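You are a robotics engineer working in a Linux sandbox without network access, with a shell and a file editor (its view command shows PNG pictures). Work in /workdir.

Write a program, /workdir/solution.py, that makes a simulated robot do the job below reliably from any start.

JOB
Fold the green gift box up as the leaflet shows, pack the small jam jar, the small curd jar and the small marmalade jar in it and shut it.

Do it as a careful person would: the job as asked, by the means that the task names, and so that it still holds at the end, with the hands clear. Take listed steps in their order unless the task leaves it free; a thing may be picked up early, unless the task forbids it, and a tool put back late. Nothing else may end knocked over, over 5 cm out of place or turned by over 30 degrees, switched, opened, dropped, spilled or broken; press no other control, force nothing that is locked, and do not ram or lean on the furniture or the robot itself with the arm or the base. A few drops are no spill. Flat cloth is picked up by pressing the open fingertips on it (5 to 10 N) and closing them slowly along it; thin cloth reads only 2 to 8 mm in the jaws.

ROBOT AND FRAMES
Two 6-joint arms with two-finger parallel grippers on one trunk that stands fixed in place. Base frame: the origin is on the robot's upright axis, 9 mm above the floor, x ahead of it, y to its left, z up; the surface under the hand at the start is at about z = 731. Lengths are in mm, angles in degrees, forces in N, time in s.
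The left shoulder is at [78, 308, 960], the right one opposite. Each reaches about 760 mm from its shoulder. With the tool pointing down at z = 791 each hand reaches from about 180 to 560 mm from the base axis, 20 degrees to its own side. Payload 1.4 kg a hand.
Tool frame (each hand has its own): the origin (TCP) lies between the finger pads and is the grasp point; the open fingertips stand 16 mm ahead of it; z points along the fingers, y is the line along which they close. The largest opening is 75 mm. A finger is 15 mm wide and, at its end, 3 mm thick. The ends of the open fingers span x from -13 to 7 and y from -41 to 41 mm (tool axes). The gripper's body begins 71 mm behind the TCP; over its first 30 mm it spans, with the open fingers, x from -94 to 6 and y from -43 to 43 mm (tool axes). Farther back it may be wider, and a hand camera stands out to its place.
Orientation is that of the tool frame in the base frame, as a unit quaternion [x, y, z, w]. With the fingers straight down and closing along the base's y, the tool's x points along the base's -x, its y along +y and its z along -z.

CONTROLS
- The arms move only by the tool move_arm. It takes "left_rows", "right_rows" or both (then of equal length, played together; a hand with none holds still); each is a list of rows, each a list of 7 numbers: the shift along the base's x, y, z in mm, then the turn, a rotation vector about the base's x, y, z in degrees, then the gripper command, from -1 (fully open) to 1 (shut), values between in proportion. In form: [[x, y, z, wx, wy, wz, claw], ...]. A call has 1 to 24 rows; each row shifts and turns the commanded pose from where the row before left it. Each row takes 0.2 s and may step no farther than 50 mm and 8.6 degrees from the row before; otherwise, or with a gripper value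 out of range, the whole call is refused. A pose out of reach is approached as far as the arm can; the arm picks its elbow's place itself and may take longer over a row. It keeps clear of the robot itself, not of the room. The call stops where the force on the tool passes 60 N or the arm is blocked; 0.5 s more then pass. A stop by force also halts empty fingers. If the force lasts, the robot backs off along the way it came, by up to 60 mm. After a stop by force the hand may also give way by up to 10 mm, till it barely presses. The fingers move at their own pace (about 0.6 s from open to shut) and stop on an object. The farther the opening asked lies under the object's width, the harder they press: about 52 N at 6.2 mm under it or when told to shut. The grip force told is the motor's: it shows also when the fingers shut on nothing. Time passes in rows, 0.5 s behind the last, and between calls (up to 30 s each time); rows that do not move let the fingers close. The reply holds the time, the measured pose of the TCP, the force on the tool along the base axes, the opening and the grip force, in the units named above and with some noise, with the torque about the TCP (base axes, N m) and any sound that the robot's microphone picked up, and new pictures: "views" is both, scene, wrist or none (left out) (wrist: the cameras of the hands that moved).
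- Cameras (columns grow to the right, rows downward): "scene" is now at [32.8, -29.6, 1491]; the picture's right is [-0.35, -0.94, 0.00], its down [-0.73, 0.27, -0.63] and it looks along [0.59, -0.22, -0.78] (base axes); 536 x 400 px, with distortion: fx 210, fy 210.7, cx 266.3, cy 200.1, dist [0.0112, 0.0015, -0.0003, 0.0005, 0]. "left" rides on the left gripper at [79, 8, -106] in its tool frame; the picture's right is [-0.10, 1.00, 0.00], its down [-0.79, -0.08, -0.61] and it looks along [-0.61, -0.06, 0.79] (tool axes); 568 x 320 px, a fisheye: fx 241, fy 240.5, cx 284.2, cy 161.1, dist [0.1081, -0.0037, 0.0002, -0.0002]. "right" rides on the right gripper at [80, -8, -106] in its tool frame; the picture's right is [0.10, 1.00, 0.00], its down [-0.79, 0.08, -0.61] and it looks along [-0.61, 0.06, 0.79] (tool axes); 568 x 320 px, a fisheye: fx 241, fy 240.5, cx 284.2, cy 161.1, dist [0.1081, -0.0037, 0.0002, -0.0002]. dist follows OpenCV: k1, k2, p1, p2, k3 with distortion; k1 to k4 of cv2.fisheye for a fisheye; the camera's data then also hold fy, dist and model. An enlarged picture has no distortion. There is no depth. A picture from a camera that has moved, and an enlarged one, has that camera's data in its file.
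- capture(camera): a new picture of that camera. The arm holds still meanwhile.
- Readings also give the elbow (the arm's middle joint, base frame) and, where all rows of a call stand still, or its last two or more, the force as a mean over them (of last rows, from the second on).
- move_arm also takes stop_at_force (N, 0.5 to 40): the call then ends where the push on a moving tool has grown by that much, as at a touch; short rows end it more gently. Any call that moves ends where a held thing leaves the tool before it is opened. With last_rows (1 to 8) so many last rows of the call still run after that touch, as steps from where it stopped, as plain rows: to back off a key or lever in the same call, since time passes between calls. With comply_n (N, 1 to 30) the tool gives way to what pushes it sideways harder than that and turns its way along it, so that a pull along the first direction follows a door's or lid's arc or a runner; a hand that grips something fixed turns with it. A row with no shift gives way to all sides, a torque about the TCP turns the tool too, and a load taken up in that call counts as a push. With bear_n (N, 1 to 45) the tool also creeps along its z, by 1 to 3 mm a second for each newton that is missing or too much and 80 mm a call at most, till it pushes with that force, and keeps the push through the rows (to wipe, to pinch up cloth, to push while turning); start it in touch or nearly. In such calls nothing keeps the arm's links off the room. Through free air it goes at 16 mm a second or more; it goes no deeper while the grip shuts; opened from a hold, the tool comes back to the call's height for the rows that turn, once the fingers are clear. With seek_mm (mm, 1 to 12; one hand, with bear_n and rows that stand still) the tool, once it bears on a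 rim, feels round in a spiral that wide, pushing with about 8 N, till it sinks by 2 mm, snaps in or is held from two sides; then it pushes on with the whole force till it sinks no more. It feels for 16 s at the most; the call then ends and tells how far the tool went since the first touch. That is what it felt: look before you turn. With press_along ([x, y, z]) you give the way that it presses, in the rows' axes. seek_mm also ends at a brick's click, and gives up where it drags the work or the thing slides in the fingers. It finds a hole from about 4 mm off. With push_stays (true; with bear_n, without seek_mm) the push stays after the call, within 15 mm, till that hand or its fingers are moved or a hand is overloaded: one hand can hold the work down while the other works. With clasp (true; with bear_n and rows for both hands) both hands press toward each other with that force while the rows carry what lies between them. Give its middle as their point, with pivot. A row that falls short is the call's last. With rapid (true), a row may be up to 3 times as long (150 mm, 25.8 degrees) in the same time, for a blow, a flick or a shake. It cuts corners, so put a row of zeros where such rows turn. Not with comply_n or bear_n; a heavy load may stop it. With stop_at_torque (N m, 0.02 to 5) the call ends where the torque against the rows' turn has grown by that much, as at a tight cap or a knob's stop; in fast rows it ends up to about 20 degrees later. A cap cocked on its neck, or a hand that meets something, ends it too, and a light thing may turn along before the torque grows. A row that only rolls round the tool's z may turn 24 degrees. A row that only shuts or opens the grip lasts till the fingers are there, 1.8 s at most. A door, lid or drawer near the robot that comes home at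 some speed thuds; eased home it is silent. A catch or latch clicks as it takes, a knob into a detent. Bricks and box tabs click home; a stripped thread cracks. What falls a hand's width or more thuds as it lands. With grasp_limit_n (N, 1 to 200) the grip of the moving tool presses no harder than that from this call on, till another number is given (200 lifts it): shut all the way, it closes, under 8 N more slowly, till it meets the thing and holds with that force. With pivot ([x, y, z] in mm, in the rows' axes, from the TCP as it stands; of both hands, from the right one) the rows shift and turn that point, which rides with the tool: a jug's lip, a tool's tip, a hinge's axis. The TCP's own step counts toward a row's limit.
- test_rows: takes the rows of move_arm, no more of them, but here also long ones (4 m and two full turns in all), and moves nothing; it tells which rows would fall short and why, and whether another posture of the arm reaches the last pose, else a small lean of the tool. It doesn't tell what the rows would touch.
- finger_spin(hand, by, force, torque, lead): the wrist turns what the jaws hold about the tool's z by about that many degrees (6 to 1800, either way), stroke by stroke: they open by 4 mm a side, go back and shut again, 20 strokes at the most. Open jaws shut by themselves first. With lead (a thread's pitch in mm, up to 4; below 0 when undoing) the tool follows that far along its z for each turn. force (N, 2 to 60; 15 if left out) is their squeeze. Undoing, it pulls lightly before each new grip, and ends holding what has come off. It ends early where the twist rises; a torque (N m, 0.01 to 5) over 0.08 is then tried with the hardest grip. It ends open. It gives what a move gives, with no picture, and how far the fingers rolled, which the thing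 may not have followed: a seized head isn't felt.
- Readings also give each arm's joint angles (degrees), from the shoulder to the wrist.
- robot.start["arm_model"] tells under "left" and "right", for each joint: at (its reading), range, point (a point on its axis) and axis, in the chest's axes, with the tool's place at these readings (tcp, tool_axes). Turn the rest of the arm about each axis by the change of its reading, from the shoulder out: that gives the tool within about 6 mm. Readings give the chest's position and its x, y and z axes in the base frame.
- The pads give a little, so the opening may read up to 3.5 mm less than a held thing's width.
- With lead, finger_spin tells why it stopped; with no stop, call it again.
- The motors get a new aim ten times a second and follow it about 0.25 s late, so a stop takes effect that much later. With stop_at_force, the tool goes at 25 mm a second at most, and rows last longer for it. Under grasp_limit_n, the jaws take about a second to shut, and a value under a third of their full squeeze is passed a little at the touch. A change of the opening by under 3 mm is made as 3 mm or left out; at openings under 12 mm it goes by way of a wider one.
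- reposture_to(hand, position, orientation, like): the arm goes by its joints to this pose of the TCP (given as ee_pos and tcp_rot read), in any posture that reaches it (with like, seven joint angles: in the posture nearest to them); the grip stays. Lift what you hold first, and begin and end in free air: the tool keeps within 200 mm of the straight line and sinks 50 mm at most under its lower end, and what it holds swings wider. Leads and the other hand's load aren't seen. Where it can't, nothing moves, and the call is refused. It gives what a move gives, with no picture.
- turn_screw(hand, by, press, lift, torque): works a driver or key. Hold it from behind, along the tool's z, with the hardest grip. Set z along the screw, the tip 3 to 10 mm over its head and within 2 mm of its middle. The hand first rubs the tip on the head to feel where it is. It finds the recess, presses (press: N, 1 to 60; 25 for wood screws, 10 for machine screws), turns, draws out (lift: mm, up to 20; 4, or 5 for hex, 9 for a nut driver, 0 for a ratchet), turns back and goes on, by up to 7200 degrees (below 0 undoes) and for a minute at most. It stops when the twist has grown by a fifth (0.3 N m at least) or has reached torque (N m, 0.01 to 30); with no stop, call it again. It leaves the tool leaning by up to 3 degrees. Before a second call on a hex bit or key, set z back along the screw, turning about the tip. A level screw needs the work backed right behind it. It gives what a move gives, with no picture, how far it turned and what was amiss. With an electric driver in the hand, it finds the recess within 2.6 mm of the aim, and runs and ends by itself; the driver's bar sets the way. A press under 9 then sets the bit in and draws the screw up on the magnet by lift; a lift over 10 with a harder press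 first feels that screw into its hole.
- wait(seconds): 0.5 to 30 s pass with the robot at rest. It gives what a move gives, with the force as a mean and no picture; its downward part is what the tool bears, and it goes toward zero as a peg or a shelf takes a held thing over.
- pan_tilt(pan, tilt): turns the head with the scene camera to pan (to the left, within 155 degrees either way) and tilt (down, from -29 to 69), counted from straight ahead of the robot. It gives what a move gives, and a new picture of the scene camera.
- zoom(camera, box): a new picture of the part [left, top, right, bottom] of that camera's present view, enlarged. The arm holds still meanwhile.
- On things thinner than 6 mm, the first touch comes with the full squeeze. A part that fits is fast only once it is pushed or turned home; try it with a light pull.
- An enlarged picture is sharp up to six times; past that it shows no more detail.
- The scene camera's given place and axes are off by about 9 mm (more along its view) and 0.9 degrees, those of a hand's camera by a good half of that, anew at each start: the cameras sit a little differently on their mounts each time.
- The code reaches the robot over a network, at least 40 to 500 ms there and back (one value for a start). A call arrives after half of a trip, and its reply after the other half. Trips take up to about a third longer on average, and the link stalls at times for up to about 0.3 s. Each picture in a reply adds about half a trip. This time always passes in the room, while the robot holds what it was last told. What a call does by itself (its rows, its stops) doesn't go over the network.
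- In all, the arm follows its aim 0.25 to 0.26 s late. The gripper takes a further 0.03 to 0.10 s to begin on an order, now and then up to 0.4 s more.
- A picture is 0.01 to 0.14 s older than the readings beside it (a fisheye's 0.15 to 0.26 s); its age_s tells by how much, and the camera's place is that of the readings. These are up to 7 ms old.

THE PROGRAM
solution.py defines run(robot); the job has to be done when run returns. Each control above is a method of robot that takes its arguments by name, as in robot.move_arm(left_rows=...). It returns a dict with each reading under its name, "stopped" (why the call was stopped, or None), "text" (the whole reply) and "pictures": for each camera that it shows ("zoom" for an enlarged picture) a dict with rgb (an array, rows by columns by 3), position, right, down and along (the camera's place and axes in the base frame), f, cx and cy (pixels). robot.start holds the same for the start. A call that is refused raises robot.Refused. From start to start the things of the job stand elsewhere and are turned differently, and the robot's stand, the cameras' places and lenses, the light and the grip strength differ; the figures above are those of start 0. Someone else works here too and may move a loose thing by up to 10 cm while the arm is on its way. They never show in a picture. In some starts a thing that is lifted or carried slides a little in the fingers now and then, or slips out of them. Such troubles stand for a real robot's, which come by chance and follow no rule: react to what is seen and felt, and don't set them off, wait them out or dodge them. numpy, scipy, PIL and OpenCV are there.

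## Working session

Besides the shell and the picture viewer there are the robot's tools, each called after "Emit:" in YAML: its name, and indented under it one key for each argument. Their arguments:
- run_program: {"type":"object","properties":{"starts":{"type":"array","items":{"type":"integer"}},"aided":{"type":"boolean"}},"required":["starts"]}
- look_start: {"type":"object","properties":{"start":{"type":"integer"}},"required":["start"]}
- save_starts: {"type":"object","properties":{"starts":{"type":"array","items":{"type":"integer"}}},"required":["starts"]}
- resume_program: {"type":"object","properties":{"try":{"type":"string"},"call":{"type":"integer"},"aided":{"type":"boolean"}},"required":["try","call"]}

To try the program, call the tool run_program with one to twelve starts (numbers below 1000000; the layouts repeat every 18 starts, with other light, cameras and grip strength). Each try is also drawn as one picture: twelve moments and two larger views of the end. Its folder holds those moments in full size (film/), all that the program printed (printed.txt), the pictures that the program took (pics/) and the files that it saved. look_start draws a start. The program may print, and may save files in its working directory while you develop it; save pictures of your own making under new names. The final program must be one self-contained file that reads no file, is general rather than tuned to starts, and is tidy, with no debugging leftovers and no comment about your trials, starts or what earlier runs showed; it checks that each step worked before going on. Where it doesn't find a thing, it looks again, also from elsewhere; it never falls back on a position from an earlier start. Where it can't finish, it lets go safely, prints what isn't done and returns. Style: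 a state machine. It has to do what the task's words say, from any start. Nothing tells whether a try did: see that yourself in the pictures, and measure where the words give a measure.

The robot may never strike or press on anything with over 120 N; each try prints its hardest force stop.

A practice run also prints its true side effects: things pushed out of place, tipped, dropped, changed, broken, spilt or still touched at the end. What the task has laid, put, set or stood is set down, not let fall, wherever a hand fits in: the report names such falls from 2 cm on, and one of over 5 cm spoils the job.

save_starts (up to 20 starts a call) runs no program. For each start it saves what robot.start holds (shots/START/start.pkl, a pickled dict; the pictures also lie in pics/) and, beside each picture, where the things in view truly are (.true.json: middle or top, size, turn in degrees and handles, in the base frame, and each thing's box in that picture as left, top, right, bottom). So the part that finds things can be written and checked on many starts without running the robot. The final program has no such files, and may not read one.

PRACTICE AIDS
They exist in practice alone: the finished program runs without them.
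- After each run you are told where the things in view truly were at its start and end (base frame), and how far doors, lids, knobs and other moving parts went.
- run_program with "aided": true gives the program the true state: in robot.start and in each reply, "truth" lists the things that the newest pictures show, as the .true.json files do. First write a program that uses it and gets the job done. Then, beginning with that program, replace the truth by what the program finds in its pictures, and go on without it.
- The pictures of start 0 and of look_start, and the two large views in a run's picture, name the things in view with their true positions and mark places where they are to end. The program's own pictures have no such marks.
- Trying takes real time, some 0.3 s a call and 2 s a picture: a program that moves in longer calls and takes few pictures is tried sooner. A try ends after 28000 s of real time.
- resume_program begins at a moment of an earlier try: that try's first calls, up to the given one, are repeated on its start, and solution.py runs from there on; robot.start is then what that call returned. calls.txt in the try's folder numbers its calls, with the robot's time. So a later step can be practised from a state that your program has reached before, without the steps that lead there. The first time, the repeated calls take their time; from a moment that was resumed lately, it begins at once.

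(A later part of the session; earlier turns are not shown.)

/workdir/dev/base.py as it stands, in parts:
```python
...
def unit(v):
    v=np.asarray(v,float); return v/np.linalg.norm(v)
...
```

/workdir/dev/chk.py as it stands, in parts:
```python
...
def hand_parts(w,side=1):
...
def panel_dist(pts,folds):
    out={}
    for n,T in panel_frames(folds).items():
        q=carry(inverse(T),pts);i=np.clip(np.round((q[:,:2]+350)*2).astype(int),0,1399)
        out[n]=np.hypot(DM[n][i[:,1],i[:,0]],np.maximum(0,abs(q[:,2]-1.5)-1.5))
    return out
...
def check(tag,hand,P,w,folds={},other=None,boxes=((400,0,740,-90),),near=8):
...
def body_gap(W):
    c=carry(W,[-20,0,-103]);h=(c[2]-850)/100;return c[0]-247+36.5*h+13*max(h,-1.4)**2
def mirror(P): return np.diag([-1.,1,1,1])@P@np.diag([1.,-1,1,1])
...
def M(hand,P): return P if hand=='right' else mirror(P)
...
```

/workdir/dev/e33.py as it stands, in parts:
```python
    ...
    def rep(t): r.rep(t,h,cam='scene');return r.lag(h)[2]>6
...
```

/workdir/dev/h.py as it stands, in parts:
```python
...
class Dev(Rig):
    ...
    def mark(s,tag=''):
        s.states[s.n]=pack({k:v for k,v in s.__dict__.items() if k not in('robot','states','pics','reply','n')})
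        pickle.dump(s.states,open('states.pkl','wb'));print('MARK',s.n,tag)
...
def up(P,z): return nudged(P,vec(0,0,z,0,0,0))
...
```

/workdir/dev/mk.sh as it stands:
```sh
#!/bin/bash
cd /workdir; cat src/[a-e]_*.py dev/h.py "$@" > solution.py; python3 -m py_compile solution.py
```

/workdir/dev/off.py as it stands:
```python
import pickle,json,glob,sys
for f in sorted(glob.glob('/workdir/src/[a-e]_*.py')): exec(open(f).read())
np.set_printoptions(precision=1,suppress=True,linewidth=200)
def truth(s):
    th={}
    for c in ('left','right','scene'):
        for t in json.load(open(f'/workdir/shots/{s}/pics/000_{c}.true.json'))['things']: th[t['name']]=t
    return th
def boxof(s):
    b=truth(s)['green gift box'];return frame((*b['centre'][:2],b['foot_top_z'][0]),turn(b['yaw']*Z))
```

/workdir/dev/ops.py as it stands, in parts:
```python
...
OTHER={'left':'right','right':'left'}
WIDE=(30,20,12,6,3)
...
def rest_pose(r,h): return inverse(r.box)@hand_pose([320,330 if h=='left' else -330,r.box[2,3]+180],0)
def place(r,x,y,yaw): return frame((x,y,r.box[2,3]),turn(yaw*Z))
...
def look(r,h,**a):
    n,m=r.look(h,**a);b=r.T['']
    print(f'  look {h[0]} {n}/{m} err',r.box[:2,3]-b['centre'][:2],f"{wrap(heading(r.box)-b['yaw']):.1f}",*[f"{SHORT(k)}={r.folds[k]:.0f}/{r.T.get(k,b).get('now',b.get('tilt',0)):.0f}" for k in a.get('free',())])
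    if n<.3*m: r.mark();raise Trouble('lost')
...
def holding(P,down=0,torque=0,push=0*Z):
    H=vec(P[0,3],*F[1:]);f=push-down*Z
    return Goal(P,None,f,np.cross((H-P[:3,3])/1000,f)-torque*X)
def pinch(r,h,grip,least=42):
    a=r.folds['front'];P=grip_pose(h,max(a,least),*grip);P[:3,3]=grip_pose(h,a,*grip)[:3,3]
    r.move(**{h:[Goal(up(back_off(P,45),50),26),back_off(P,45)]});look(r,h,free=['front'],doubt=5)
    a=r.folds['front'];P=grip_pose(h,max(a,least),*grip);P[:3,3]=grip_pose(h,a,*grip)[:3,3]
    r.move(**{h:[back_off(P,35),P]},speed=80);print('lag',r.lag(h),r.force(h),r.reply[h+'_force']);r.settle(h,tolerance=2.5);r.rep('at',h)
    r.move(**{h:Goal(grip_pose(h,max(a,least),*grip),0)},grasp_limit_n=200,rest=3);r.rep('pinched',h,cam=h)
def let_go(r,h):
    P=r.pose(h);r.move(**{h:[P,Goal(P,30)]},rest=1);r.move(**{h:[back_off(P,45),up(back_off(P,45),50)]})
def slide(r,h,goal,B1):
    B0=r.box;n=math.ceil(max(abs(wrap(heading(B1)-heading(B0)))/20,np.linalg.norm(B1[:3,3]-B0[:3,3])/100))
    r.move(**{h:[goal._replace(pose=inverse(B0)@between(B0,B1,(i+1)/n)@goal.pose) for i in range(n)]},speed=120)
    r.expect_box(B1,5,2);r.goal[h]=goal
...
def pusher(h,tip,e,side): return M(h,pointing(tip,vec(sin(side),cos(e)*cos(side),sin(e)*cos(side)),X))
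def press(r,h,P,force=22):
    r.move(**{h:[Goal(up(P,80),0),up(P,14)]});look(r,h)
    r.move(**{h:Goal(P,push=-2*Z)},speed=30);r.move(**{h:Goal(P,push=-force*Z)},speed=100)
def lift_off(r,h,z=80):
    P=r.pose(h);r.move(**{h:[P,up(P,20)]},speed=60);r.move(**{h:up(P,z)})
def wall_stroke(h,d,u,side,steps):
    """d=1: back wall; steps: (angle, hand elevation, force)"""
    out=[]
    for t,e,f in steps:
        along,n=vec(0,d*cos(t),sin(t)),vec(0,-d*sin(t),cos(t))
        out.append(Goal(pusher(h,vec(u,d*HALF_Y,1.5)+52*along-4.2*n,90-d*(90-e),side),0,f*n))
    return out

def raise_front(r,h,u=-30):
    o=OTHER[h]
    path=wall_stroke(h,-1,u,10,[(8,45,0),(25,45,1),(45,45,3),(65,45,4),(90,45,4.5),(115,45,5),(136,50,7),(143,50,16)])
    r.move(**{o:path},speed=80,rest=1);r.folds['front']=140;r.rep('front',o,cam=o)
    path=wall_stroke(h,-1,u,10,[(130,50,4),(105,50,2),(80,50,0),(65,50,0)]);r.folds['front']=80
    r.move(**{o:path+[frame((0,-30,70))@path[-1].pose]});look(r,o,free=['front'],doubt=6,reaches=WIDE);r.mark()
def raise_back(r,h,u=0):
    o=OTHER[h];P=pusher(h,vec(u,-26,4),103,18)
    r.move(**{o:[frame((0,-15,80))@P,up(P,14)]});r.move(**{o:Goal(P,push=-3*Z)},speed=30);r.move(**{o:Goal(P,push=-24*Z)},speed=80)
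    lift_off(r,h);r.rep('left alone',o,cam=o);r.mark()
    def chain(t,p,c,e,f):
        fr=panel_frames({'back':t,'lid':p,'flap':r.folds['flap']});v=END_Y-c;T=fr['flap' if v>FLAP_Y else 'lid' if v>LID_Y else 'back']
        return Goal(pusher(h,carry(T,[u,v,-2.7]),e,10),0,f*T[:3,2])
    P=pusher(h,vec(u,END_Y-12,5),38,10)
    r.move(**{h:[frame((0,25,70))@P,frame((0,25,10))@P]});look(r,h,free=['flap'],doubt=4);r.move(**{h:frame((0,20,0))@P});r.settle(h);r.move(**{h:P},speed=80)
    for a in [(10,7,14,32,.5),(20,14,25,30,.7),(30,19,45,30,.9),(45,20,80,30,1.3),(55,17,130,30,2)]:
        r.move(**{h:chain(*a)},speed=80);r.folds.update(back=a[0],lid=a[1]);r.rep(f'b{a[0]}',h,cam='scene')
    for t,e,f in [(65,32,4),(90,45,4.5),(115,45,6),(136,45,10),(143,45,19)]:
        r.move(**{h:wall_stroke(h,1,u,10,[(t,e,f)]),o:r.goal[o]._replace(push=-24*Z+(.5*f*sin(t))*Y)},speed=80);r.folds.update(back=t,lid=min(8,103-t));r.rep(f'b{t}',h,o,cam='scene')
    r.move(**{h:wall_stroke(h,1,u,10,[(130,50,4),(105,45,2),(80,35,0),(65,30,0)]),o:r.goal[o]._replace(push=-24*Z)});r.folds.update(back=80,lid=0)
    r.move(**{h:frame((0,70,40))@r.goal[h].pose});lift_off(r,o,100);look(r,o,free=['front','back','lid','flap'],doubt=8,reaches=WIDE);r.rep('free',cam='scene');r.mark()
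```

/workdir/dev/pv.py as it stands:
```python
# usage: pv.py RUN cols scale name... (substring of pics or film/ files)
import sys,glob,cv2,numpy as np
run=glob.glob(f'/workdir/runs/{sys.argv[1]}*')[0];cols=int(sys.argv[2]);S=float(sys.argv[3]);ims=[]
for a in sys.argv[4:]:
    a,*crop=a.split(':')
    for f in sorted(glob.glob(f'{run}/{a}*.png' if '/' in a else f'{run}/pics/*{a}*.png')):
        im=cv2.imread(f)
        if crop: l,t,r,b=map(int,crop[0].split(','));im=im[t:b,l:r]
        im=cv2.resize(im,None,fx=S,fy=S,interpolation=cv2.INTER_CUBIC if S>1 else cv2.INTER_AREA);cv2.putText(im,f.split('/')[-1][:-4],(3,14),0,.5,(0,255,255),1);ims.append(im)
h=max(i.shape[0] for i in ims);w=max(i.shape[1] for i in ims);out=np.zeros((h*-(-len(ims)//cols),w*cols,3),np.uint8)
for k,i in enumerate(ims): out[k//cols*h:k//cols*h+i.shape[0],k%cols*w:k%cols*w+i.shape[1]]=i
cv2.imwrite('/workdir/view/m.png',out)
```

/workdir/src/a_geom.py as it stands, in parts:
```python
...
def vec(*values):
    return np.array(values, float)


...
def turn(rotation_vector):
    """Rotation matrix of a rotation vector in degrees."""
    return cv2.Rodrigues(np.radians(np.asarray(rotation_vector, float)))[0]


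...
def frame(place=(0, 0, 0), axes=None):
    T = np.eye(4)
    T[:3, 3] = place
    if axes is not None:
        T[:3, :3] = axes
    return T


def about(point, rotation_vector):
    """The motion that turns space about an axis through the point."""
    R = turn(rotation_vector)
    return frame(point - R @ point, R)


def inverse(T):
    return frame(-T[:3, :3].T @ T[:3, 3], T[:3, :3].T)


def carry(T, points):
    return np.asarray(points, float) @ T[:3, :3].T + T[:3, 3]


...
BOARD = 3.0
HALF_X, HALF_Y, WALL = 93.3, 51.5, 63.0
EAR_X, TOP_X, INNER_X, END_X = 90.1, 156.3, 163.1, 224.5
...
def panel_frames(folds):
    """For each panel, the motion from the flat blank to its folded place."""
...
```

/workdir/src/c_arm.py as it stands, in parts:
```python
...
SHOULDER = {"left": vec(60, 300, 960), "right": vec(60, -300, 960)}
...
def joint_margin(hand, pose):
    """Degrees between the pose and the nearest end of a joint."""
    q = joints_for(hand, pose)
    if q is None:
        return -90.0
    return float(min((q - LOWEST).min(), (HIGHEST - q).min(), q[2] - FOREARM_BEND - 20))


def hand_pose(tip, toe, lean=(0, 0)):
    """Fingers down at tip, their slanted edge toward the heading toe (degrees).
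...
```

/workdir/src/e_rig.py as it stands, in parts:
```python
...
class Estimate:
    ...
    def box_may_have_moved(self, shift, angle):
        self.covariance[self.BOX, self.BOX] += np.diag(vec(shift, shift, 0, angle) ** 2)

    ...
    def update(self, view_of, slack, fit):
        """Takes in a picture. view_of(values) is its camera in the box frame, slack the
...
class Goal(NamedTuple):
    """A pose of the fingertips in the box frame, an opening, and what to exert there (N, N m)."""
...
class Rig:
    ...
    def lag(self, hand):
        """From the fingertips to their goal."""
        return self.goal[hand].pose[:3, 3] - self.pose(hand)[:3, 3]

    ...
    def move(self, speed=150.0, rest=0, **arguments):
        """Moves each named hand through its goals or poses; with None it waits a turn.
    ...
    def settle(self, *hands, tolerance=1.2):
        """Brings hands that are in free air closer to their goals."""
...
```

```bash
cd /workdir && python3 - <<'E'
s=open('dev/ops.py').read()
s=s.replace("""    o=OTHER[h]
    path=wall_stroke(h,-1,u,10,[(8,45,0),(25,45,1),(45,45,3),(65,45,4),(90,45,4.5),(115,45,5),(136,50,7),(143,50,16)])
""","""    o=OTHER[h];press(r,h,pusher(h,vec(u,28,4),62,15))
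    path=wall_stroke(h,-1,u,10,[(8,45,0),(25,45,1),(45,45,3),(65,45,4),(90,45,4.5),(115,45,5),(136,55,7),(146,65,19)]);P=path[0].pose
    r.move(**{o:[Goal(frame((0,-35,70))@P,0),frame((0,-30,8))@P]});look(r,o,free=['front'],doubt=4);r.move(**{o:frame((0,-22,0))@P});r.settle(o)
""")
open('dev/ops.py','w').write(s)
E
cat > dev/e34.py <<'E'
def run(robot):
    r=Dev(robot,('048_start10',130))
    raise_front(r,'right');raise_back(r,'right')
E
dev/mk.sh dev/ops.py dev/e34.py && python3 dev/dry.py
```

```text
  ~~ raise_front 137 [-30. -11.  34.] .hands 41
  ~~ raise_front 139 [ -30. -107.  117.] .hands 44
MARK 141 
  ~~ raise_back 141 [  0. -26.  18.] .hands 35
  ~~ raise_back 142 [  0. -26.   4.] l.f+:front 0, .hands 30
  ~~ raise_back 143 [  0. -26.   4.] l.f+:front 0, .hands 30
  ~~ lift_off 144 [-30.  28.  24.] .hands 29
  ~~ lift_off 145 [-30.  28.  84.] .hands 35
MARK 147 
  ~~ raise_back 155 [  0. 179. 117.] r.f+:flap 0, r.f-:flap 0
  ~~ raise_back 157 [  0. 132. 113.] r.f+:flap 0, r.f-:flap 0
  ~~ raise_back 159 [  0. 100.  76.] r.f+:lid 0, r.f-:lid 4
  ~~ raise_back 161 [  0. -26.   4.] [ 0. 77. 47.] l.f+:front 0, r.f+:lid 1
  ~~ raise_back 163 [  0. -26.   4.] [ 0. 56. 54.] l.f+:front 0, r.f+:lid 0, r.f-:lid 0, r.body:lid 0, r.body:flap 0, r.body:lw 4, r.wrist:lid 4, r.wrist:flap 4
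  ~~ raise_back 165 [  0. -26.   4.] [ 0. 33. 50.] l.f+:front 0, r.f+:back 4, r.f+:lid 0, r.f-:back 4, r.f-:lid 0
  ~~ raise_back 167 [  0. -26.   4.] [ 0. 17. 41.] l.f+:front 0, r.f+:back 6, r.f+:lid 4, .hands 37
  ~~ raise_back 169 [  0. -26.   4.] [ 0. 12. 36.] l.f+:front 0, l.body:lid 2, l.body:flap 1, l.wrist:flap 0, .hands 33
  ~~ raise_back 171 [  0. -26.   4.] [ 0. 77. 47.] l.f+:front 0, l.body:lid 1, l.body:flap 0, l.wrist:lid 3, l.wrist:flap 0, .hands 35
  ~~ lift_off 173 [ -0. -26.  24.] l.f+:front 0
MARK 177 
calls to 177
```

```bash
cd /workdir && python3 - <<'E'
s=open('dev/ops.py').read()
s=s.replace("""    r.move(**{o:[frame((0,-15,80))@P,up(P,14)]});r.move(**{o:Goal(P,push=-3*Z)},speed=30);r.move(**{o:Goal(P,push=-24*Z)},speed=80)
    lift_off(r,h);r.rep('left alone',o,cam=o);r.mark()
""","""    lift_off(r,h,60);r.move(**{h:pusher(h,vec(u,200,110),45,10)});r.estimate.box_may_have_moved(3,1)
    press(r,o,P,24);r.rep('left alone',o,cam=o);r.mark()
""").replace("P=pusher(h,vec(u,-26,4),103,18)","P=pusher(h,vec(u,-22,4),103,18)")
open('dev/ops.py','w').write(s)
E
dev/mk.sh dev/ops.py dev/e34.py
```

```text
(no output)
```

Emit:
resume_program:
  try: "048_start10"
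  call: 130
  aided: true

```text
start 10: the program ran to its end; ended at 260 s after 55 calls; force stops 0; side effects: none; picture: runs/056_start10/film.png
truly, at the start (base frame, mm): green gift box middle [378.0, 13.0, 750.0], turned -66.0 degrees; small jam jar middle [547.0, 221.0, 768.0], turned -179.0 degrees; green gift box inside top [381.0, 14.0, 751.0], turned -66.0 degrees; small curd jar middle [448.0, 307.0, 768.0], turned 30.0 degrees; small marmalade jar middle [609.0, -188.0, 768.0], turned 60.0 degrees; green gift box right front ear middle [350.0, -124.0, 750.0], turned to -0.0 degrees (shut 90.0, open 0.0); green gift box front wall middle [302.0, -22.0, 750.0], turned to 0.0 degrees (shut 90.0, open 0.0); green gift box right outer wall middle [429.0, -101.0, 750.0], turned to -0.0 degrees (shut 90.0, open 0.0); green gift box right wall top middle [444.0, -133.0, 750.0], turned to -0.0 degrees (shut 90.0, open 0.0); green gift box right inner wall middle [458.0, -164.0, 750.0], turned to -0.0 degrees (shut 90.0, open 0.0); green gift box right back ear middle [498.0, -56.0, 750.0], turned to 0.0 degrees (shut 90.0, open 0.0); green gift box left front ear middle [257.0, 81.0, 750.0], turned to -0.0 degrees (shut 90.0, open 0.0); green gift box back wall middle [454.0, 47.0, 750.0], turned to -0.0 degrees (shut 90.0, open 0.0); green gift box left outer wall middle [326.0, 126.0, 750.0], turned to -0.0 degrees (shut 90.0, open 0.0); green gift box left wall top middle [312.0, 158.0, 750.0], turned to -0.0 degrees (shut 90.0, open 0.0); green gift box left back ear middle [406.0, 149.0, 750.0], turned to 0.0 degrees (shut 90.0, open 0.0)
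truly, at the end (base frame, mm): green gift box middle [393.0, 13.0, 750.0], turned -170.0 degrees; small jam jar middle [500.0, 449.0, 768.0], turned -150.0 degrees; green gift box inside top [394.0, 9.0, 751.0], turned -170.0 degrees; small curd jar middle [418.0, 444.0, 768.0], turned 31.0 degrees; small marmalade jar middle [460.0, -416.0, 768.0], turned -8.0 degrees; green gift box lid middle [412.0, -93.0, 844.0], turned to -29.8 degrees (shut 90.0, open 0.0); green gift box tuck flap middle [421.0, -141.0, 902.0], turned to 20.1 degrees (shut 90.0, open 0.0); green gift box front wall middle [382.0, 71.0, 780.0], turned to 75.7 degrees (shut 90.0, open 0.0); green gift box right lid wing middle [309.0, -111.0, 844.0], turned to 0.1 degrees (shut 90.0, open 0.0); green gift box back wall middle [404.0, -47.0, 780.0], turned to 72.6 degrees (shut 90.0, open 0.0); green gift box left lid wing middle [515.0, -74.0, 844.0], turned to 0.1 degrees (shut 90.0, open 0.0); green gift box right front ear middle [271.0, 54.0, 778.0], turned to -8.7 degrees (shut 90.0, open 0.0); green gift box left front ear middle [492.0, 94.0, 778.0], turned to -8.7 degrees (shut 90.0, open 0.0); green gift box right back ear middle [293.0, -68.0, 778.0], turned to -3.3 degrees (shut 90.0, open 0.0); green gift box left back ear middle [515.0, -28.0, 778.0], turned to -3.3 degrees (shut 90.0, open 0.0); green gift box right outer wall middle [270.0, -10.0, 750.0], turned to -0.0 degrees (shut 90.0, open 0.0)
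truly, parts that move: green gift box right front ear turns from 90 (shut) to 0 (open) degrees: -0 at the start, -21.8 to 0.2 on the way, -8.7 at the end; green gift box front wall turns from 90 (shut) to 0 (open) degrees: 0 at the start, 0 to 144.9 on the way, 75.7 at the end; green gift box right outer wall turns from 90 (shut) to 0 (open) degrees: -0 at the start, -0 to 0.3 on the way, -0 at the end; green gift box right wall top turns from 90 (shut) to 0 (open) degrees: -0 at the start, -0 to -0 on the way, 0 at the end; green gift box right inner wall turns from 90 (shut) to 0 (open) degrees: -0 at the start, -0 to -0 on the way, -0 at the end; green gift box right back ear turns from 90 (shut) to 0 (open) degrees: 0 at the start, -15.5 to 0.1 on the way, -3.3 at the end; green gift box left front ear turns from 90 (shut) to 0 (open) degrees: -0 at the start, -21.8 to 0.1 on the way, -8.7 at the end; green gift box back wall turns from 90 (shut) to 0 (open) degrees: -0 at the start, -0 to 142.5 on the way, 72.6 at the end
  look r 159/162 err [ 0.7 -1.4] 0.7
  look l 119/141 err [ 0.8 -1.4] 0.5 front=19/19
143 front L[-29.4 -10.2  31.7] F[  0.  10. -15.] w0 box 393 11 750 -170  front=145 lfe=-22 rfe=-22
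  look l 189/236 err [ 0.8 -1.3] 0.5 front=76/77
MARK 145 
  look l 130/136 err [ 0.5 -0.4] 0.1
153 left alone L[  4.  -35.7  -0.3] F[  0.   1. -26.] w0 box 393 12 750 -170  front=76 rfe=-9 flap=21 lfe=-9
MARK 153 
  look r 157/209 err [ 0.3 -1.6] 0.1 flap=22/21
161 b10 R[  2.7 241.5  66.3] F[1. 1. 2.] w0 box 393 12 750 -170  front=76 flap=24 lid=7 rfe=-9 back=10 lfe=-9
163 b20 R[  1.4 215.6 103.9] F[ 0. -2.  0.] w0 box 393 12 750 -170  flap=31 front=76 lid=14 rfe=-9 back=17 lfe=-9
165 b30 R[  0.2 178.5 120.2] F[ 2. -1.  1.] w0 box 393 12 750 -170  flap=27 front=76 lid=14 rfe=-9 back=32 lfe=-9
167 b45 R[  0.6 128.2 140.8] F[-1. -4. -5.] w0 box 393 12 750 -170  flap=22 front=76 lid=15 back=53 rfe=-9 lfe=-9
169 b55 R[ 1.6 94.5 83.2] F[ 2. -0. -1.] w0 box 393 12 750 -170  lid=8 front=76 back=60 flap=22 rfe=-9 lfe=-9
171 b65 R[ 0.9 70.  60.1] F[ 1. -2. -1.] w0 L[  3.4 -34.1   0.5] F[  0.   3. -26.] w0 box 393 12 750 -170  front=76 lid=3 back=73 rfe=-9 flap=22 lfe=-9
173 b90 R[ 1.3 46.  63.9] F[ 1. -1. -1.] w0 L[  2.5 -32.7   1.1] F[  0.   3. -26.] w0 box 393 12 750 -170  front=76 lid=-2 back=95 rfe=-9 flap=19 lfe=-9
175 b115 R[ 1.6 30.5 60.4] F[-0. -7. -5.] w0 L[  2.4 -32.1   1.2] F[  0.   4. -26.] w0 box 393 12 750 -170  front=76 back=109 lid=-17 rfe=-9 flap=7 lfe=-9
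177 b136 R[ 1.7  8.1 45.6] F[ 1. -5. -7.] w0 L[  2.3 -31.6   1.6] F[  0.   5. -26.] w0 box 393 12 750 -170  front=76 back=134 lid=-50 rfe=-9 flap=6 lfe=-9
179 b143 R[ 2.2  3.  38.4] F[  1.  -8. -14.] w0 L[  2.8 -30.2   1.9] F[  0.   6. -26.] w0 box 393 12 750 -170  front=76 back=142 lid=-58 rfe=-9 rbe=-16 flap=6 lbe=-16 lfe=-9
  ! 180 None the left forearm leant on something, up to 8 N
  ! 181 None the left forearm leant on something, up to 7 N
  ! 182 None the left forearm leant on something, up to 7 N
  look l 157/197 err [ 0.4 -2.3] 0.3 front=76/76 back=72/73 lid=-28/-30 flap=18/20
185 free box 393 13 750 -170  lid=-30 flap=20 front=76 back=73 rfe=-9 lfe=-9 rbe=-3 lbe=-3
MARK 185
```

```bash
cd /workdir && ls runs/056_start10/film; python3 dev/pv.py 056 2 1 film/08 film/11
```

```text
00_135s.png
01_151s.png
02_170s.png
03_191s.png
04_218s.png
05_232s.png
06_233s.png
07_237s.png
08_241s.png
09_244s.png
10_248s.png
11_260s.png
```

View /workdir/view/m.png

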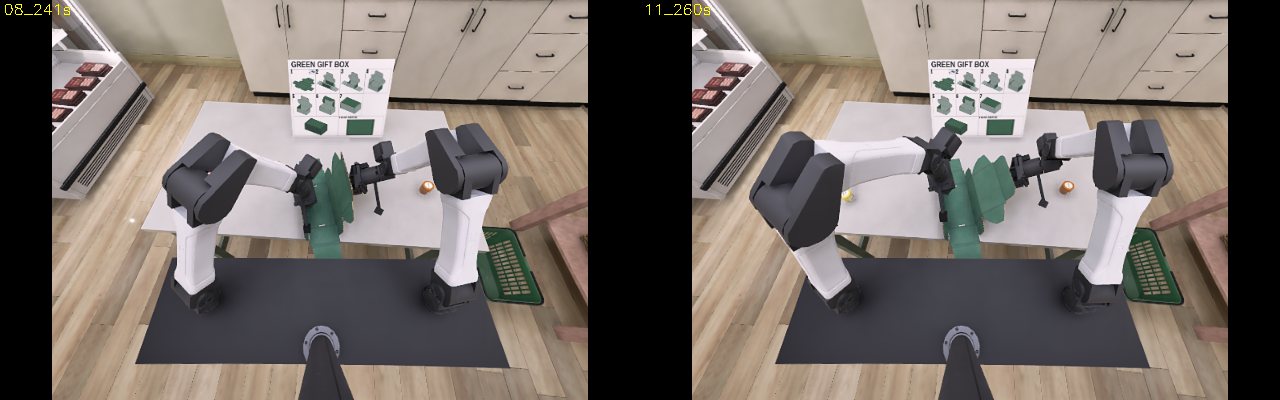

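```bash
cd /workdir && cat > /tmp/k1.py <<'E'
exec(open('/workdir/dev/chk.py').read())
F=vec(0,-HALF_Y,BOARD/2)
def grip_pose(h,a,u,tilt,toe): return about(F,-(a-90)*X)@M(h,hand_pose([u,-HALF_Y,39.5],toe,(tilt,0)))
Bs=[(393,13,748,-170),(410,0,748,-130),(420,0,748,-90),(370,0,748,-90),(470,0,748,-90)]
folds=dict(front=90,back=75,lid=-30,flap=20)
for tilt in (10,20,30):
  for a in (85,95):
    check(f'pinch t{tilt} a{a}','right',grip_pose('right',a,30,tilt,180),20,{**folds,'front':a},boxes=Bs,near=4)
Bs=[(420,0,748,-90),(370,0,748,-90),(470,0,748,-90),(420,60,748,-90),(420,-60,748,-90),(420,0,748,-110),(420,0,748,-70)]
H=hand_pose((-50,0,4),90,(-20,-10))
check('hold','left',H,0,folds,boxes=Bs)
for d,name in ((-1,'front'),(1,'back')):
  for phi,w,lv in ((-30,75,10 if d<0 else 0),(20,82,10 if d<0 else 0),(90,76,10),(130,60,10 if d>0 else 0),(170,50,15 if d>0 else -5)):
    f={**folds,'front':75,name:w,f'right {name} ear':max(phi,0)};T=panel_frames({**f,f'right {name} ear':phi})[f'right {name} ear']
    P=hand_pose(carry(T,[EAR_X+34,d*(HALF_Y+14),-5]),180,(48,-lv))
    check(f'{name} {phi}','right',P,0,f,other=(H,0),boxes=Bs)
E
python3 /tmp/k1.py
```

```text
pinch t10 a85 [ 30.  -54.8  39.4] m 30/125 48/113 53/127 58/77 47/177 | 
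pinch t10 a95 [ 30.  -48.2  39.4] m 45/129 47/133 39/152 46/102 31/202 | 
pinch t20 a85 [ 30.  -54.8  39.4] m 45/106 65/101 64/126 56/76 58/176 | 
pinch t20 a95 [ 30.  -48.2  39.4] m 58/110 64/120 50/151 56/101 42/201 | 
pinch t30 a85 [ 30.  -54.8  39.4] m 57/87 59/88 59/124 48/74 64/174 | 
pinch t30 a95 [ 30.  -48.2  39.4] m 69/91 60/106 60/148 58/98 52/198 | 
hold       [-50.   0.   4.] m 67/175 61/125 50/225 68/175 57/175 50/205 63/146 | f+:bottom 0@0, f-:bottom 0@0, body:lw 5
front -30  [116.3 -77.    9.2] m 29/75 17/25 41/125 33/75 29/75 15/20 18/142 | f-:rfe 7@39, cam:table 4, other 165
front 20   [124.3 -48.   16.1] m 36/107 24/57 44/157 39/107 37/107 18/46 18/174 | f+:rfe 3@0, f-:rfe 0@6, cam:table 11, other 166
front 90   [ 96.6 -21.9  23.3] m 44/135 31/85 46/185 48/135 42/135 27/83 25/192 | f+:rfe 1@0, f-:rfe 1@0, other 135
front 130  [ 73.2 -32.3  28.7] m 44/145 41/95 43/195 47/145 41/145 36/100 24/193 | f+:rfe 2@0, f-:rfe 3@0, other 111
front 170  [ 57.7 -51.1  20.1] m 42/131 42/81 42/181 46/131 40/131 39/92 24/175 | f+:front 6@0, f+:rfe 1@0, f-:front 8@0, f-:rfe 3@0, other 98
back -30   [116.3  77.    9.2] m 41/247 41/197 33/297 43/247 32/247 48/181 -5/304 | f+:rbe 1@39, f+:rw 5@48, f-:rw 0@51, body:rw 1, cam:table 6, other 157
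back 20    [124.3  48.   16.1] m 41/220 41/170 41/270 43/220 30/220 46/153 16/281 | f+:rbe 0@3, f-:rbe 0@24, other 166
back 90    [96.6 21.9 23.3] m 46/179 42/129 45/229 50/179 42/179 35/124 26/233 | f+:rbe 1@0, f-:rbe 1@0, other 136
back 130   [73.2 32.3 28.7] m 47/191 46/141 46/241 52/191 43/191 41/144 30/237 | f+:rbe 4@0, f-:rbe 2@0, other 112
back 170   [57.7 51.1 20.1] m 51/198 47/148 49/248 56/198 46/198 44/155 36/237 | f+:back 7@0, f+:rbe 2@0, f-:back 6@0, f-:rbe 1@0, other 96
```

```bash
cd /workdir && cat > /tmp/k1.py <<'E'
exec(open('/workdir/dev/chk.py').read())
folds=dict(front=90,back=75,lid=-30,flap=20)
Bs=[(420,0,748,-90),(370,0,748,-90),(470,0,748,-90),(420,60,748,-90),(420,-60,748,-90),(420,0,748,-110),(420,0,748,-70)]
H=hand_pose((-50,-5,4),90,(-20,-15))
check('hold','left',H,0,folds,boxes=Bs)
for d,name,steps in ((-1,'front',((-25,75,160,(30,-10)),(20,82,160,(32,-10)),(90,76,140,(35,-5)),(130,60,130,(35,0)),(170,50,130,(35,0)))),
                     (1,'back',((-25,75,130,(40,-10)),(20,82,130,(40,-10)),(90,76,140,(38,-10)),(130,65,160,(36,-10)),(170,55,170,(34,-15))))):
  for phi,w,toe,lean in steps:
    f={**folds,'front':75,name:w,f'right {name} ear':max(phi,0)};T=panel_frames({**f,f'right {name} ear':phi})[f'right {name} ear']
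    P=hand_pose(carry(T,[EAR_X+36,d*(HALF_Y+14),-5]),toe,lean)
    check(f'{name} {phi}','right',P,0,f,other=(H,0),boxes=Bs,near=12)
E
python3 /tmp/k1.py
```

```text
hold       [-50.  -5.   4.] m 67/161 54/111 60/211 60/161 65/161 60/191 58/133 | f+:bottom 0@0, f-:bottom 0@0
front -25  [120.  -75.5   9.6] m 39/88 28/38 52/138 46/88 36/88 31/41 48/147 | f+:rfe 2@33, f-:rfe 0@30, other 131
front 20   [126.2 -47.3  16.2] m 45/119 33/69 58/169 51/119 43/119 32/66 46/179 | f+:rfe 0@6, f+:ro 10@0, f-:rfe 0@0, f-:ro 10@0, other 133
front 90   [ 96.6 -20.   23.8] m 57/163 49/113 57/213 60/163 55/163 45/115 46/213 | f+:rfe 0@0, f-:rfe 1@0, other 112
front 130  [ 71.9 -31.   29.5] m 56/165 55/115 55/215 58/165 54/165 52/125 40/207 | f+:rfe 2@0, f-:rfe 4@0, other 93
front 170  [ 55.8 -50.8  20.4] m 57/141 51/91 56/191 59/141 55/141 51/108 47/179 | f+:front 5@0, f+:rfe 0@0, f-:front 6@0, f-:rfe 0@0, other 75
back -25   [120.   75.5   9.6] m 51/245 52/195 38/295 54/245 49/245 55/180 13/301 | f+:rbe 0@30, f+:rw 0@60, f-:rbe 7@27, f-:rw 0@81, body:rw 2, other 151
back 20    [126.2  47.3  16.2] m 51/219 52/169 50/269 54/219 49/219 47/154 29/279 | f+:rbe 0@0, f+:rw 3@63, f+:ro 10@0, f-:rbe 2@9, f-:rw 3@63, f-:ro 9@0, body:rw 7, other 154
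back 90    [96.6 20.  23.8] m 56/193 52/143 55/243 59/193 52/193 46/141 47/243 | f+:rbe 0@0, f-:rbe 1@0, other 119
back 130   [71.9 28.6 27.6] m 59/198 55/148 57/248 63/198 56/198 53/157 51/237 | f+:rbe 1@0, f-:rbe 1@0, other 88
back 170   [55.8 49.2 20.2] m 65/204 55/154 58/254 64/204 61/204 56/169 49/235 | f+:back 10@0, f+:rbe 4@0, f-:back 8@0, f-:rbe 2@0, other 64
```

```bash
cd /workdir && cat >> dev/chk.py <<'E'
def scan(tag,hand,tip,w,folds,boxes,touch=(),toes=range(0,271,30),us=range(-20,71,10),vs=range(-40,21,10),n=4,other=None):
    parts=hand_parts(w,1 if hand=='right' else -1);p=np.concatenate(list(parts.values()))[::3];p=p[p[:,2]<-20];out=[]
    for toe in toes:
        for a in us:
            for b in vs:
                P=hand_pose(tip,toe,(a,b));Ws=[frame(B[:3],turn(B[3]*Z))@P for B in boxes]
                jm=min(joint_margin(hand,W) for W in Ws);gap=min(body_gap(W) for W in Ws)
                if jm<10 or gap<25: continue
                q=carry(P,p);d={k:v.min() for k,v in panel_dist(q,folds).items() if k not in touch};d['table']=q[:,2].min();k=min(d,key=d.get)
                out.append((min(d[k],jm,gap-15),toe,a,b,k,d[k],jm,gap))
    for o in sorted(out,reverse=True)[:n]: print(tag,f'toe {o[1]} lean {o[2]},{o[3]} {o[4]} {o[5]:.0f} jm {o[6]:.0f} gap {o[7]:.0f}')
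E
cat > /tmp/k1.py <<'E'
exec(open('/workdir/dev/chk.py').read())
folds=dict(front=75,back=75,lid=-30,flap=20)
Bs=[(380,0,748,-90),(460,0,748,-90)]
for tip in ((122,72,14),(126,47,16)):
    scan(str(tip),'right',vec(*tip),0,folds,Bs,touch=['right back ear','right outer'],n=8)
E
python3 /tmp/k1.py
```

```text
(122, 72, 14) toe 30 lean 20,-30 table 27 jm 41 gap 163
(122, 72, 14) toe 60 lean 40,-20 table 24 jm 51 gap 185
(122, 72, 14) toe 30 lean 30,-20 table 24 jm 43 gap 179
(122, 72, 14) toe 60 lean 40,-10 table 23 jm 41 gap 201
(122, 72, 14) toe 90 lean 40,-30 table 23 jm 48 gap 171
(122, 72, 14) toe 60 lean 30,-20 right wing 23 jm 57 gap 187
(122, 72, 14) toe 30 lean 30,-30 table 23 jm 41 gap 161
(122, 72, 14) toe 180 lean 40,-30 table 22 jm 38 gap 151
(126, 47, 16) toe 30 lean 10,-20 right top 33 jm 40 gap 159
(126, 47, 16) toe 30 lean 0,-20 right wing 32 jm 37 gap 160
(126, 47, 16) toe 60 lean 20,-20 right wing 31 jm 54 gap 165
(126, 47, 16) toe 180 lean 20,-30 table 30 jm 40 gap 129
(126, 47, 16) toe 180 lean 30,-20 table 30 jm 45 gap 147
(126, 47, 16) toe 60 lean 30,-20 right top 29 jm 52 gap 163
(126, 47, 16) toe 30 lean 20,-10 right top 28 jm 44 gap 175
(126, 47, 16) toe 60 lean 30,-10 right wing 28 jm 51 gap 180
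```

```bash
cd /workdir && cat > /tmp/k1.py <<'E'
exec(open('/workdir/dev/chk.py').read())
folds=dict(front=90,back=75,lid=-30,flap=20)
Bs=[(420,0,748,-90),(370,0,748,-90),(470,0,748,-90),(420,60,748,-90),(420,-60,748,-90),(420,0,748,-110),(420,0,748,-70)]
H=hand_pose((-55,-5,4),90,(-22,-15))
check('hold','left',H,0,folds,boxes=Bs)
for d,name,steps in ((-1,'front',((-25,75,20,(20,-15)),(20,82,20,(20,-15)),(90,76,20,(20,-10)),(130,60,20,(20,-5)),(170,50,20,(20,-5)))),
                     (1,'back',((-25,75,20,(25,-18)),(20,82,20,(22,-18)),(90,76,10,(20,-15)),(130,65,0,(20,-15)),(170,55,0,(20,-15))))):
  for phi,w,toe,lean in steps:
    f={**folds,'front':75,name:w,f'right {name} ear':max(phi,0)};T=panel_frames({**f,f'right {name} ear':phi})[f'right {name} ear']
    P=hand_pose(carry(T,[EAR_X+36,d*(HALF_Y+14),-5]),toe,lean)
    check(f'{name} {phi}','right',P,0,f,other=(H,0),boxes=Bs,near=12)
E
python3 /tmp/k1.py
```

```text
hold       [-55.  -5.   4.] m 65/161 52/111 61/211 59/161 67/161 61/194 55/130 | f+:bottom 0@0, f-:bottom 0@0
front -25  [120.  -75.5   9.6] m 28/77 20/27 31/127 17/77 30/77 -6/24 54/142 | f+:rfe 7@36, other 152
front 20   [126.2 -47.3  16.2] m 31/108 27/58 33/158 21/108 38/108 -1/51 56/173 | f+:rfe 2@0, f+:ro 12@0, f-:rfe 5@0, f-:ro 11@0, other 142
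front 90   [ 96.6 -20.   23.8] m 28/147 25/97 31/197 19/147 39/147 1/98 52/200 | f+:rfe 0@0, f-:rfe 0@0, other 106
front 130  [ 71.9 -31.   29.5] m 25/147 22/97 28/197 17/147 35/147 -2/107 49/192 | f+:rfe 0@0, f-:rfe 0@0, other 90
front 170  [ 55.8 -50.8  20.4] m 21/124 17/74 25/174 13/124 31/124 -7/90 47/164 | f+:front 11@0, f+:rfe 4@0, f-:front 8@0, f-:rfe 1@0, other 83
back -25   [120.   75.5   9.6] m 34/222 33/172 35/272 26/222 43/222 13/157 40/281 | f+:rbe 0@33, f-:rbe 0@24, other 125
back 20    [126.2  47.3  16.2] m 34/197 33/147 35/247 26/197 43/197 11/133 52/258 | f+:rbe 0@3, f+:ro 12@0, f-:rbe 0@0, f-:ro 11@0, other 126
back 90    [96.6 20.  23.8] m 19/175 17/125 21/225 11/175 28/175 -6/123 41/226 | f+:rbe 0@0, f-:rbe 0@0, other 98
back 130   [71.9 28.6 27.6] m 6/181 3/131 8/231 -2/181 15/181 -19/138 28/224 | f+:rbe 0@0, f-:rbe 1@0, other 75
back 170   [55.8 49.2 20.2] m 4/199 2/149 7/249 -3/199 13/199 -18/160 25/235 | f+:back 8@0, f+:rbe 3@0, f-:back 10@0, f-:rbe 5@0, other 56
```

```bash
cd /workdir && cat >> dev/ops.py <<'E'
def MG(h,G):
    if h=='right': return G
    if not isinstance(G,Goal): return mirror(G)
    return Goal(mirror(G.pose),G.opening,G.push*(-1,1,1),G.twist*(1,-1,-1))
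def carry_box(r,h,B1):
    g=(30,25,180);pinch(r,h,g)
    G=holding(grip_pose(h,88,*g),1,.04);r.move(**{h:G});slide(r,h,G,B1);r.folds['front']=78
    let_go(r,h);look(r,h,free=['front','back','lid'],doubt=5,reaches=WIDE)
def ear(r,h,d,slow=False):
    wall='back' if d>0 else 'front';name=f'{h} {wall} ear';w0=r.folds[wall]
    def G(phi,dw,f,z=0):
        T=panel_frames({wall:w0+dw,f'right {wall} ear':phi})[f'right {wall} ear']
        return MG(h,Goal(hand_pose(carry(T,[EAR_X+35,d*(HALF_Y+14),-5])+z*Z,35,(22,-19 if d>0 else -12)),0,f*T[:3,2]))
    P=G(-25,0,0,5).pose;s=X if h=='right' else -X
    r.move(**{h:[Goal(frame(50*s+70*Z-40*Y*(d>0))@P,0),frame(35*s+5*Z)@P]});look(r,h,free=[wall,name],doubt=4);w0=r.folds[wall]
    r.move(**{h:G(-25,0,0,5)});r.settle(h,tolerance=2)
    steps=[(5,2,.5,2),(35,4,1.2),(65,4,1.8),(95,2,2.4,-2),(125,-6,3,-6),(150,-16,3.5,-6),(172,-24,4.5)]
    if slow:
        for a in steps: r.move(**{h:G(*a)},speed=80);r.rep(f'e{a[0]}',h,cam=h);print('    lag',r.lag(h))
    else: r.move(**{h:[G(*a) for a in steps]},speed=80,rest=1);r.rep('in',h,cam=h)
    P=G(70,-17,0).pose
    r.move(**{h:[G(150,-20,2,-3),G(110,-17,.5),P,frame(25*s+70*Z-20*Y)@P]});r.folds.update({name:93,wall:w0-14})
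    look(r,h,free=[wall,name],doubt=7);r.mark()
E
cat > dev/e35.py <<'E'
def run(robot):
    r=Dev(robot,('056_start10',185))
    r.move(left=rest_pose(r,'left'),right=[frame((0,90,20))@r.goal['right'].pose,frame((0,110,170))@r.goal['right'].pose])
    r.move(right=up(grip_pose('right',90,30,25,180),200))
    carry_box(r,'right',place(r,420,0,-90));r.mark()
    r.move(right=hand_pose((170,-60,110),60,(20,-10)))
    press(r,'left',hand_pose((-55,-5,4),90,(-22,-15)),18);r.mark()
    ear(r,'right',-1,True);ear(r,'right',1,True)
E
dev/mk.sh dev/ops.py dev/e35.py && python3 dev/dry.py
```

```text
Traceback (most recent call last):
  File "/workdir/dev/dry.py", line 73, in <module>
    G['run'](mock);print('calls to',mock.r.n)
    ~~~~~~~~^^^^^^
  File "solution.py", line 957, in run
    r.move(left=rest_pose(r,'left'),right=[frame((0,90,20))@r.goal['right'].pose,frame((0,110,170))@r.goal['right'].pose])
    ~~~~~~^^^^^^^^^^^^^^^^^^^^^^^^^^^^^^^^^^^^^^^^^^^^^^^^^^^^^^^^^^^^^^^^^^^^^^^^^^^^^^^^^^^^^^^^^^^^^^^^^^^^^^^^^^^^^^^^
  File "solution.py", line 768, in move
    q=joints_for(h,s.box@P);raise RuntimeError(f'{h} margin {P[:3,3]} {q}')
                            ^^^^^^^^^^^^^^^^^^^^^^^^^^^^^^^^^^^^^^^^^^^^^^^
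RuntimeError: right margin [  0.  257.3 256.9] [-13.3  44.8  54.3 101.1 -58.3 -29.1]
```

```bash
cd /workdir && cat >> dev/ops.py <<'E'
def body_gap(W):
    c=carry(W,[-20,0,-103]);h=(c[2]-850)/100;return c[0]-247+36.5*h+13*max(h,-1.4)**2
def comfy(hand,tip):
    d=unit(tip[:2]-SHOULDER[hand][:2]);toe=math.degrees(math.atan2(d[1],d[0]))
    poses=[hand_pose(tip,toe,-d*a if a>0 else vec(-a,0)) for a in sorted(range(-25,66,5),key=lambda a:abs(a-8))]
    return max(poses,key=lambda W:min(joint_margin(hand,W),body_gap(W)-15,18))
def via(r,h,tip): return inverse(r.box)@comfy(h,carry(r.box,tip))
E
cat > dev/e35.py <<'E'
def run(robot):
    r=Dev(robot,('056_start10',185))
    r.move(left=rest_pose(r,'left'),right=[frame((0,90,20))@r.goal['right'].pose,via(r,'right',(0,240,230)),via(r,'right',(30,40,230))])
    carry_box(r,'right',place(r,420,0,-90));r.mark()
    r.move(right=hand_pose((170,-60,110),60,(20,-10)))
    press(r,'left',hand_pose((-55,-5,4),90,(-22,-15)),18);r.mark()
    ear(r,'right',-1,True);ear(r,'right',1,True)
E
dev/mk.sh dev/ops.py dev/e35.py && python3 dev/dry.py
```

```text
  ~~ pinch 190 [ 30. -61.  38.] r.f+:front 0, r.f-:front 0
  ~~ carry_box 192 [ 30. -53.  39.] r.f+:front 0
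  ~~ slide 193 [33. 36. 39.] r.cam:lid 0, r.cam:flap 0, r.cam:rw 0
  ~~ let_go 194 [ 30. -53.  39.] r.f+:front 0
MARK 197 
MARK 202 
  ~~ ear 204 [119. -75.  16.] r.f+:rfe 4
  ~~ ear 205 [126. -57.  17.] r.f+:rfe 0, r.f-:rfe 2
  ~~ ear 207 [122. -39.  17.] r.f+:rfe 0, r.f-:rfe 0
  ~~ ear 209 [111. -25.  19.] r.f-:rfe 4
  ~~ ear 215 [ 63. -38.  19.] r.f-:front 0, r.f-:rfe 0
  ~~ ear 217 [ 56. -50.  19.] r.f+:front 0, r.f-:front 0, r.f-:rfe 0
  ~~ ear 219 [133. -51.  98.] r.f-:front 0, r.f-:rfe 0
MARK 221 
  ~~ ear 223 [119.  75.  14.] r.f+:rbe 0, r.f-:rbe 0
  ~~ ear 224 [126.  59.  16.] r.f+:rbe 0, r.f-:rbe 0
  ~~ ear 236 [56. 52. 19.] r.f+:back 0, r.f+:rbe 0, r.f+:rw 5, r.f-:back 0, r.f-:rbe 0, r.body:rw 0
  ~~ ear 238 [133.  14. 100.] r.f+:back 0, r.f+:rbe 0, r.f-:back 3, r.f-:rbe 3, r.body:rw 3
MARK 240 
calls to 240
```

```bash
cd /workdir && sed -i 's/G(-25,0,0,5)/G(-42,0,0,8)/g' dev/ops.py && dev/mk.sh dev/ops.py dev/e35.py && python3 dev/dry.py | grep -E "ear 2(0[2-4]|2[1-3])"
```

```text
  ~~ ear 223 [112.  83.  14.] r.f+:rbe 0, r.f-:rbe 0
```

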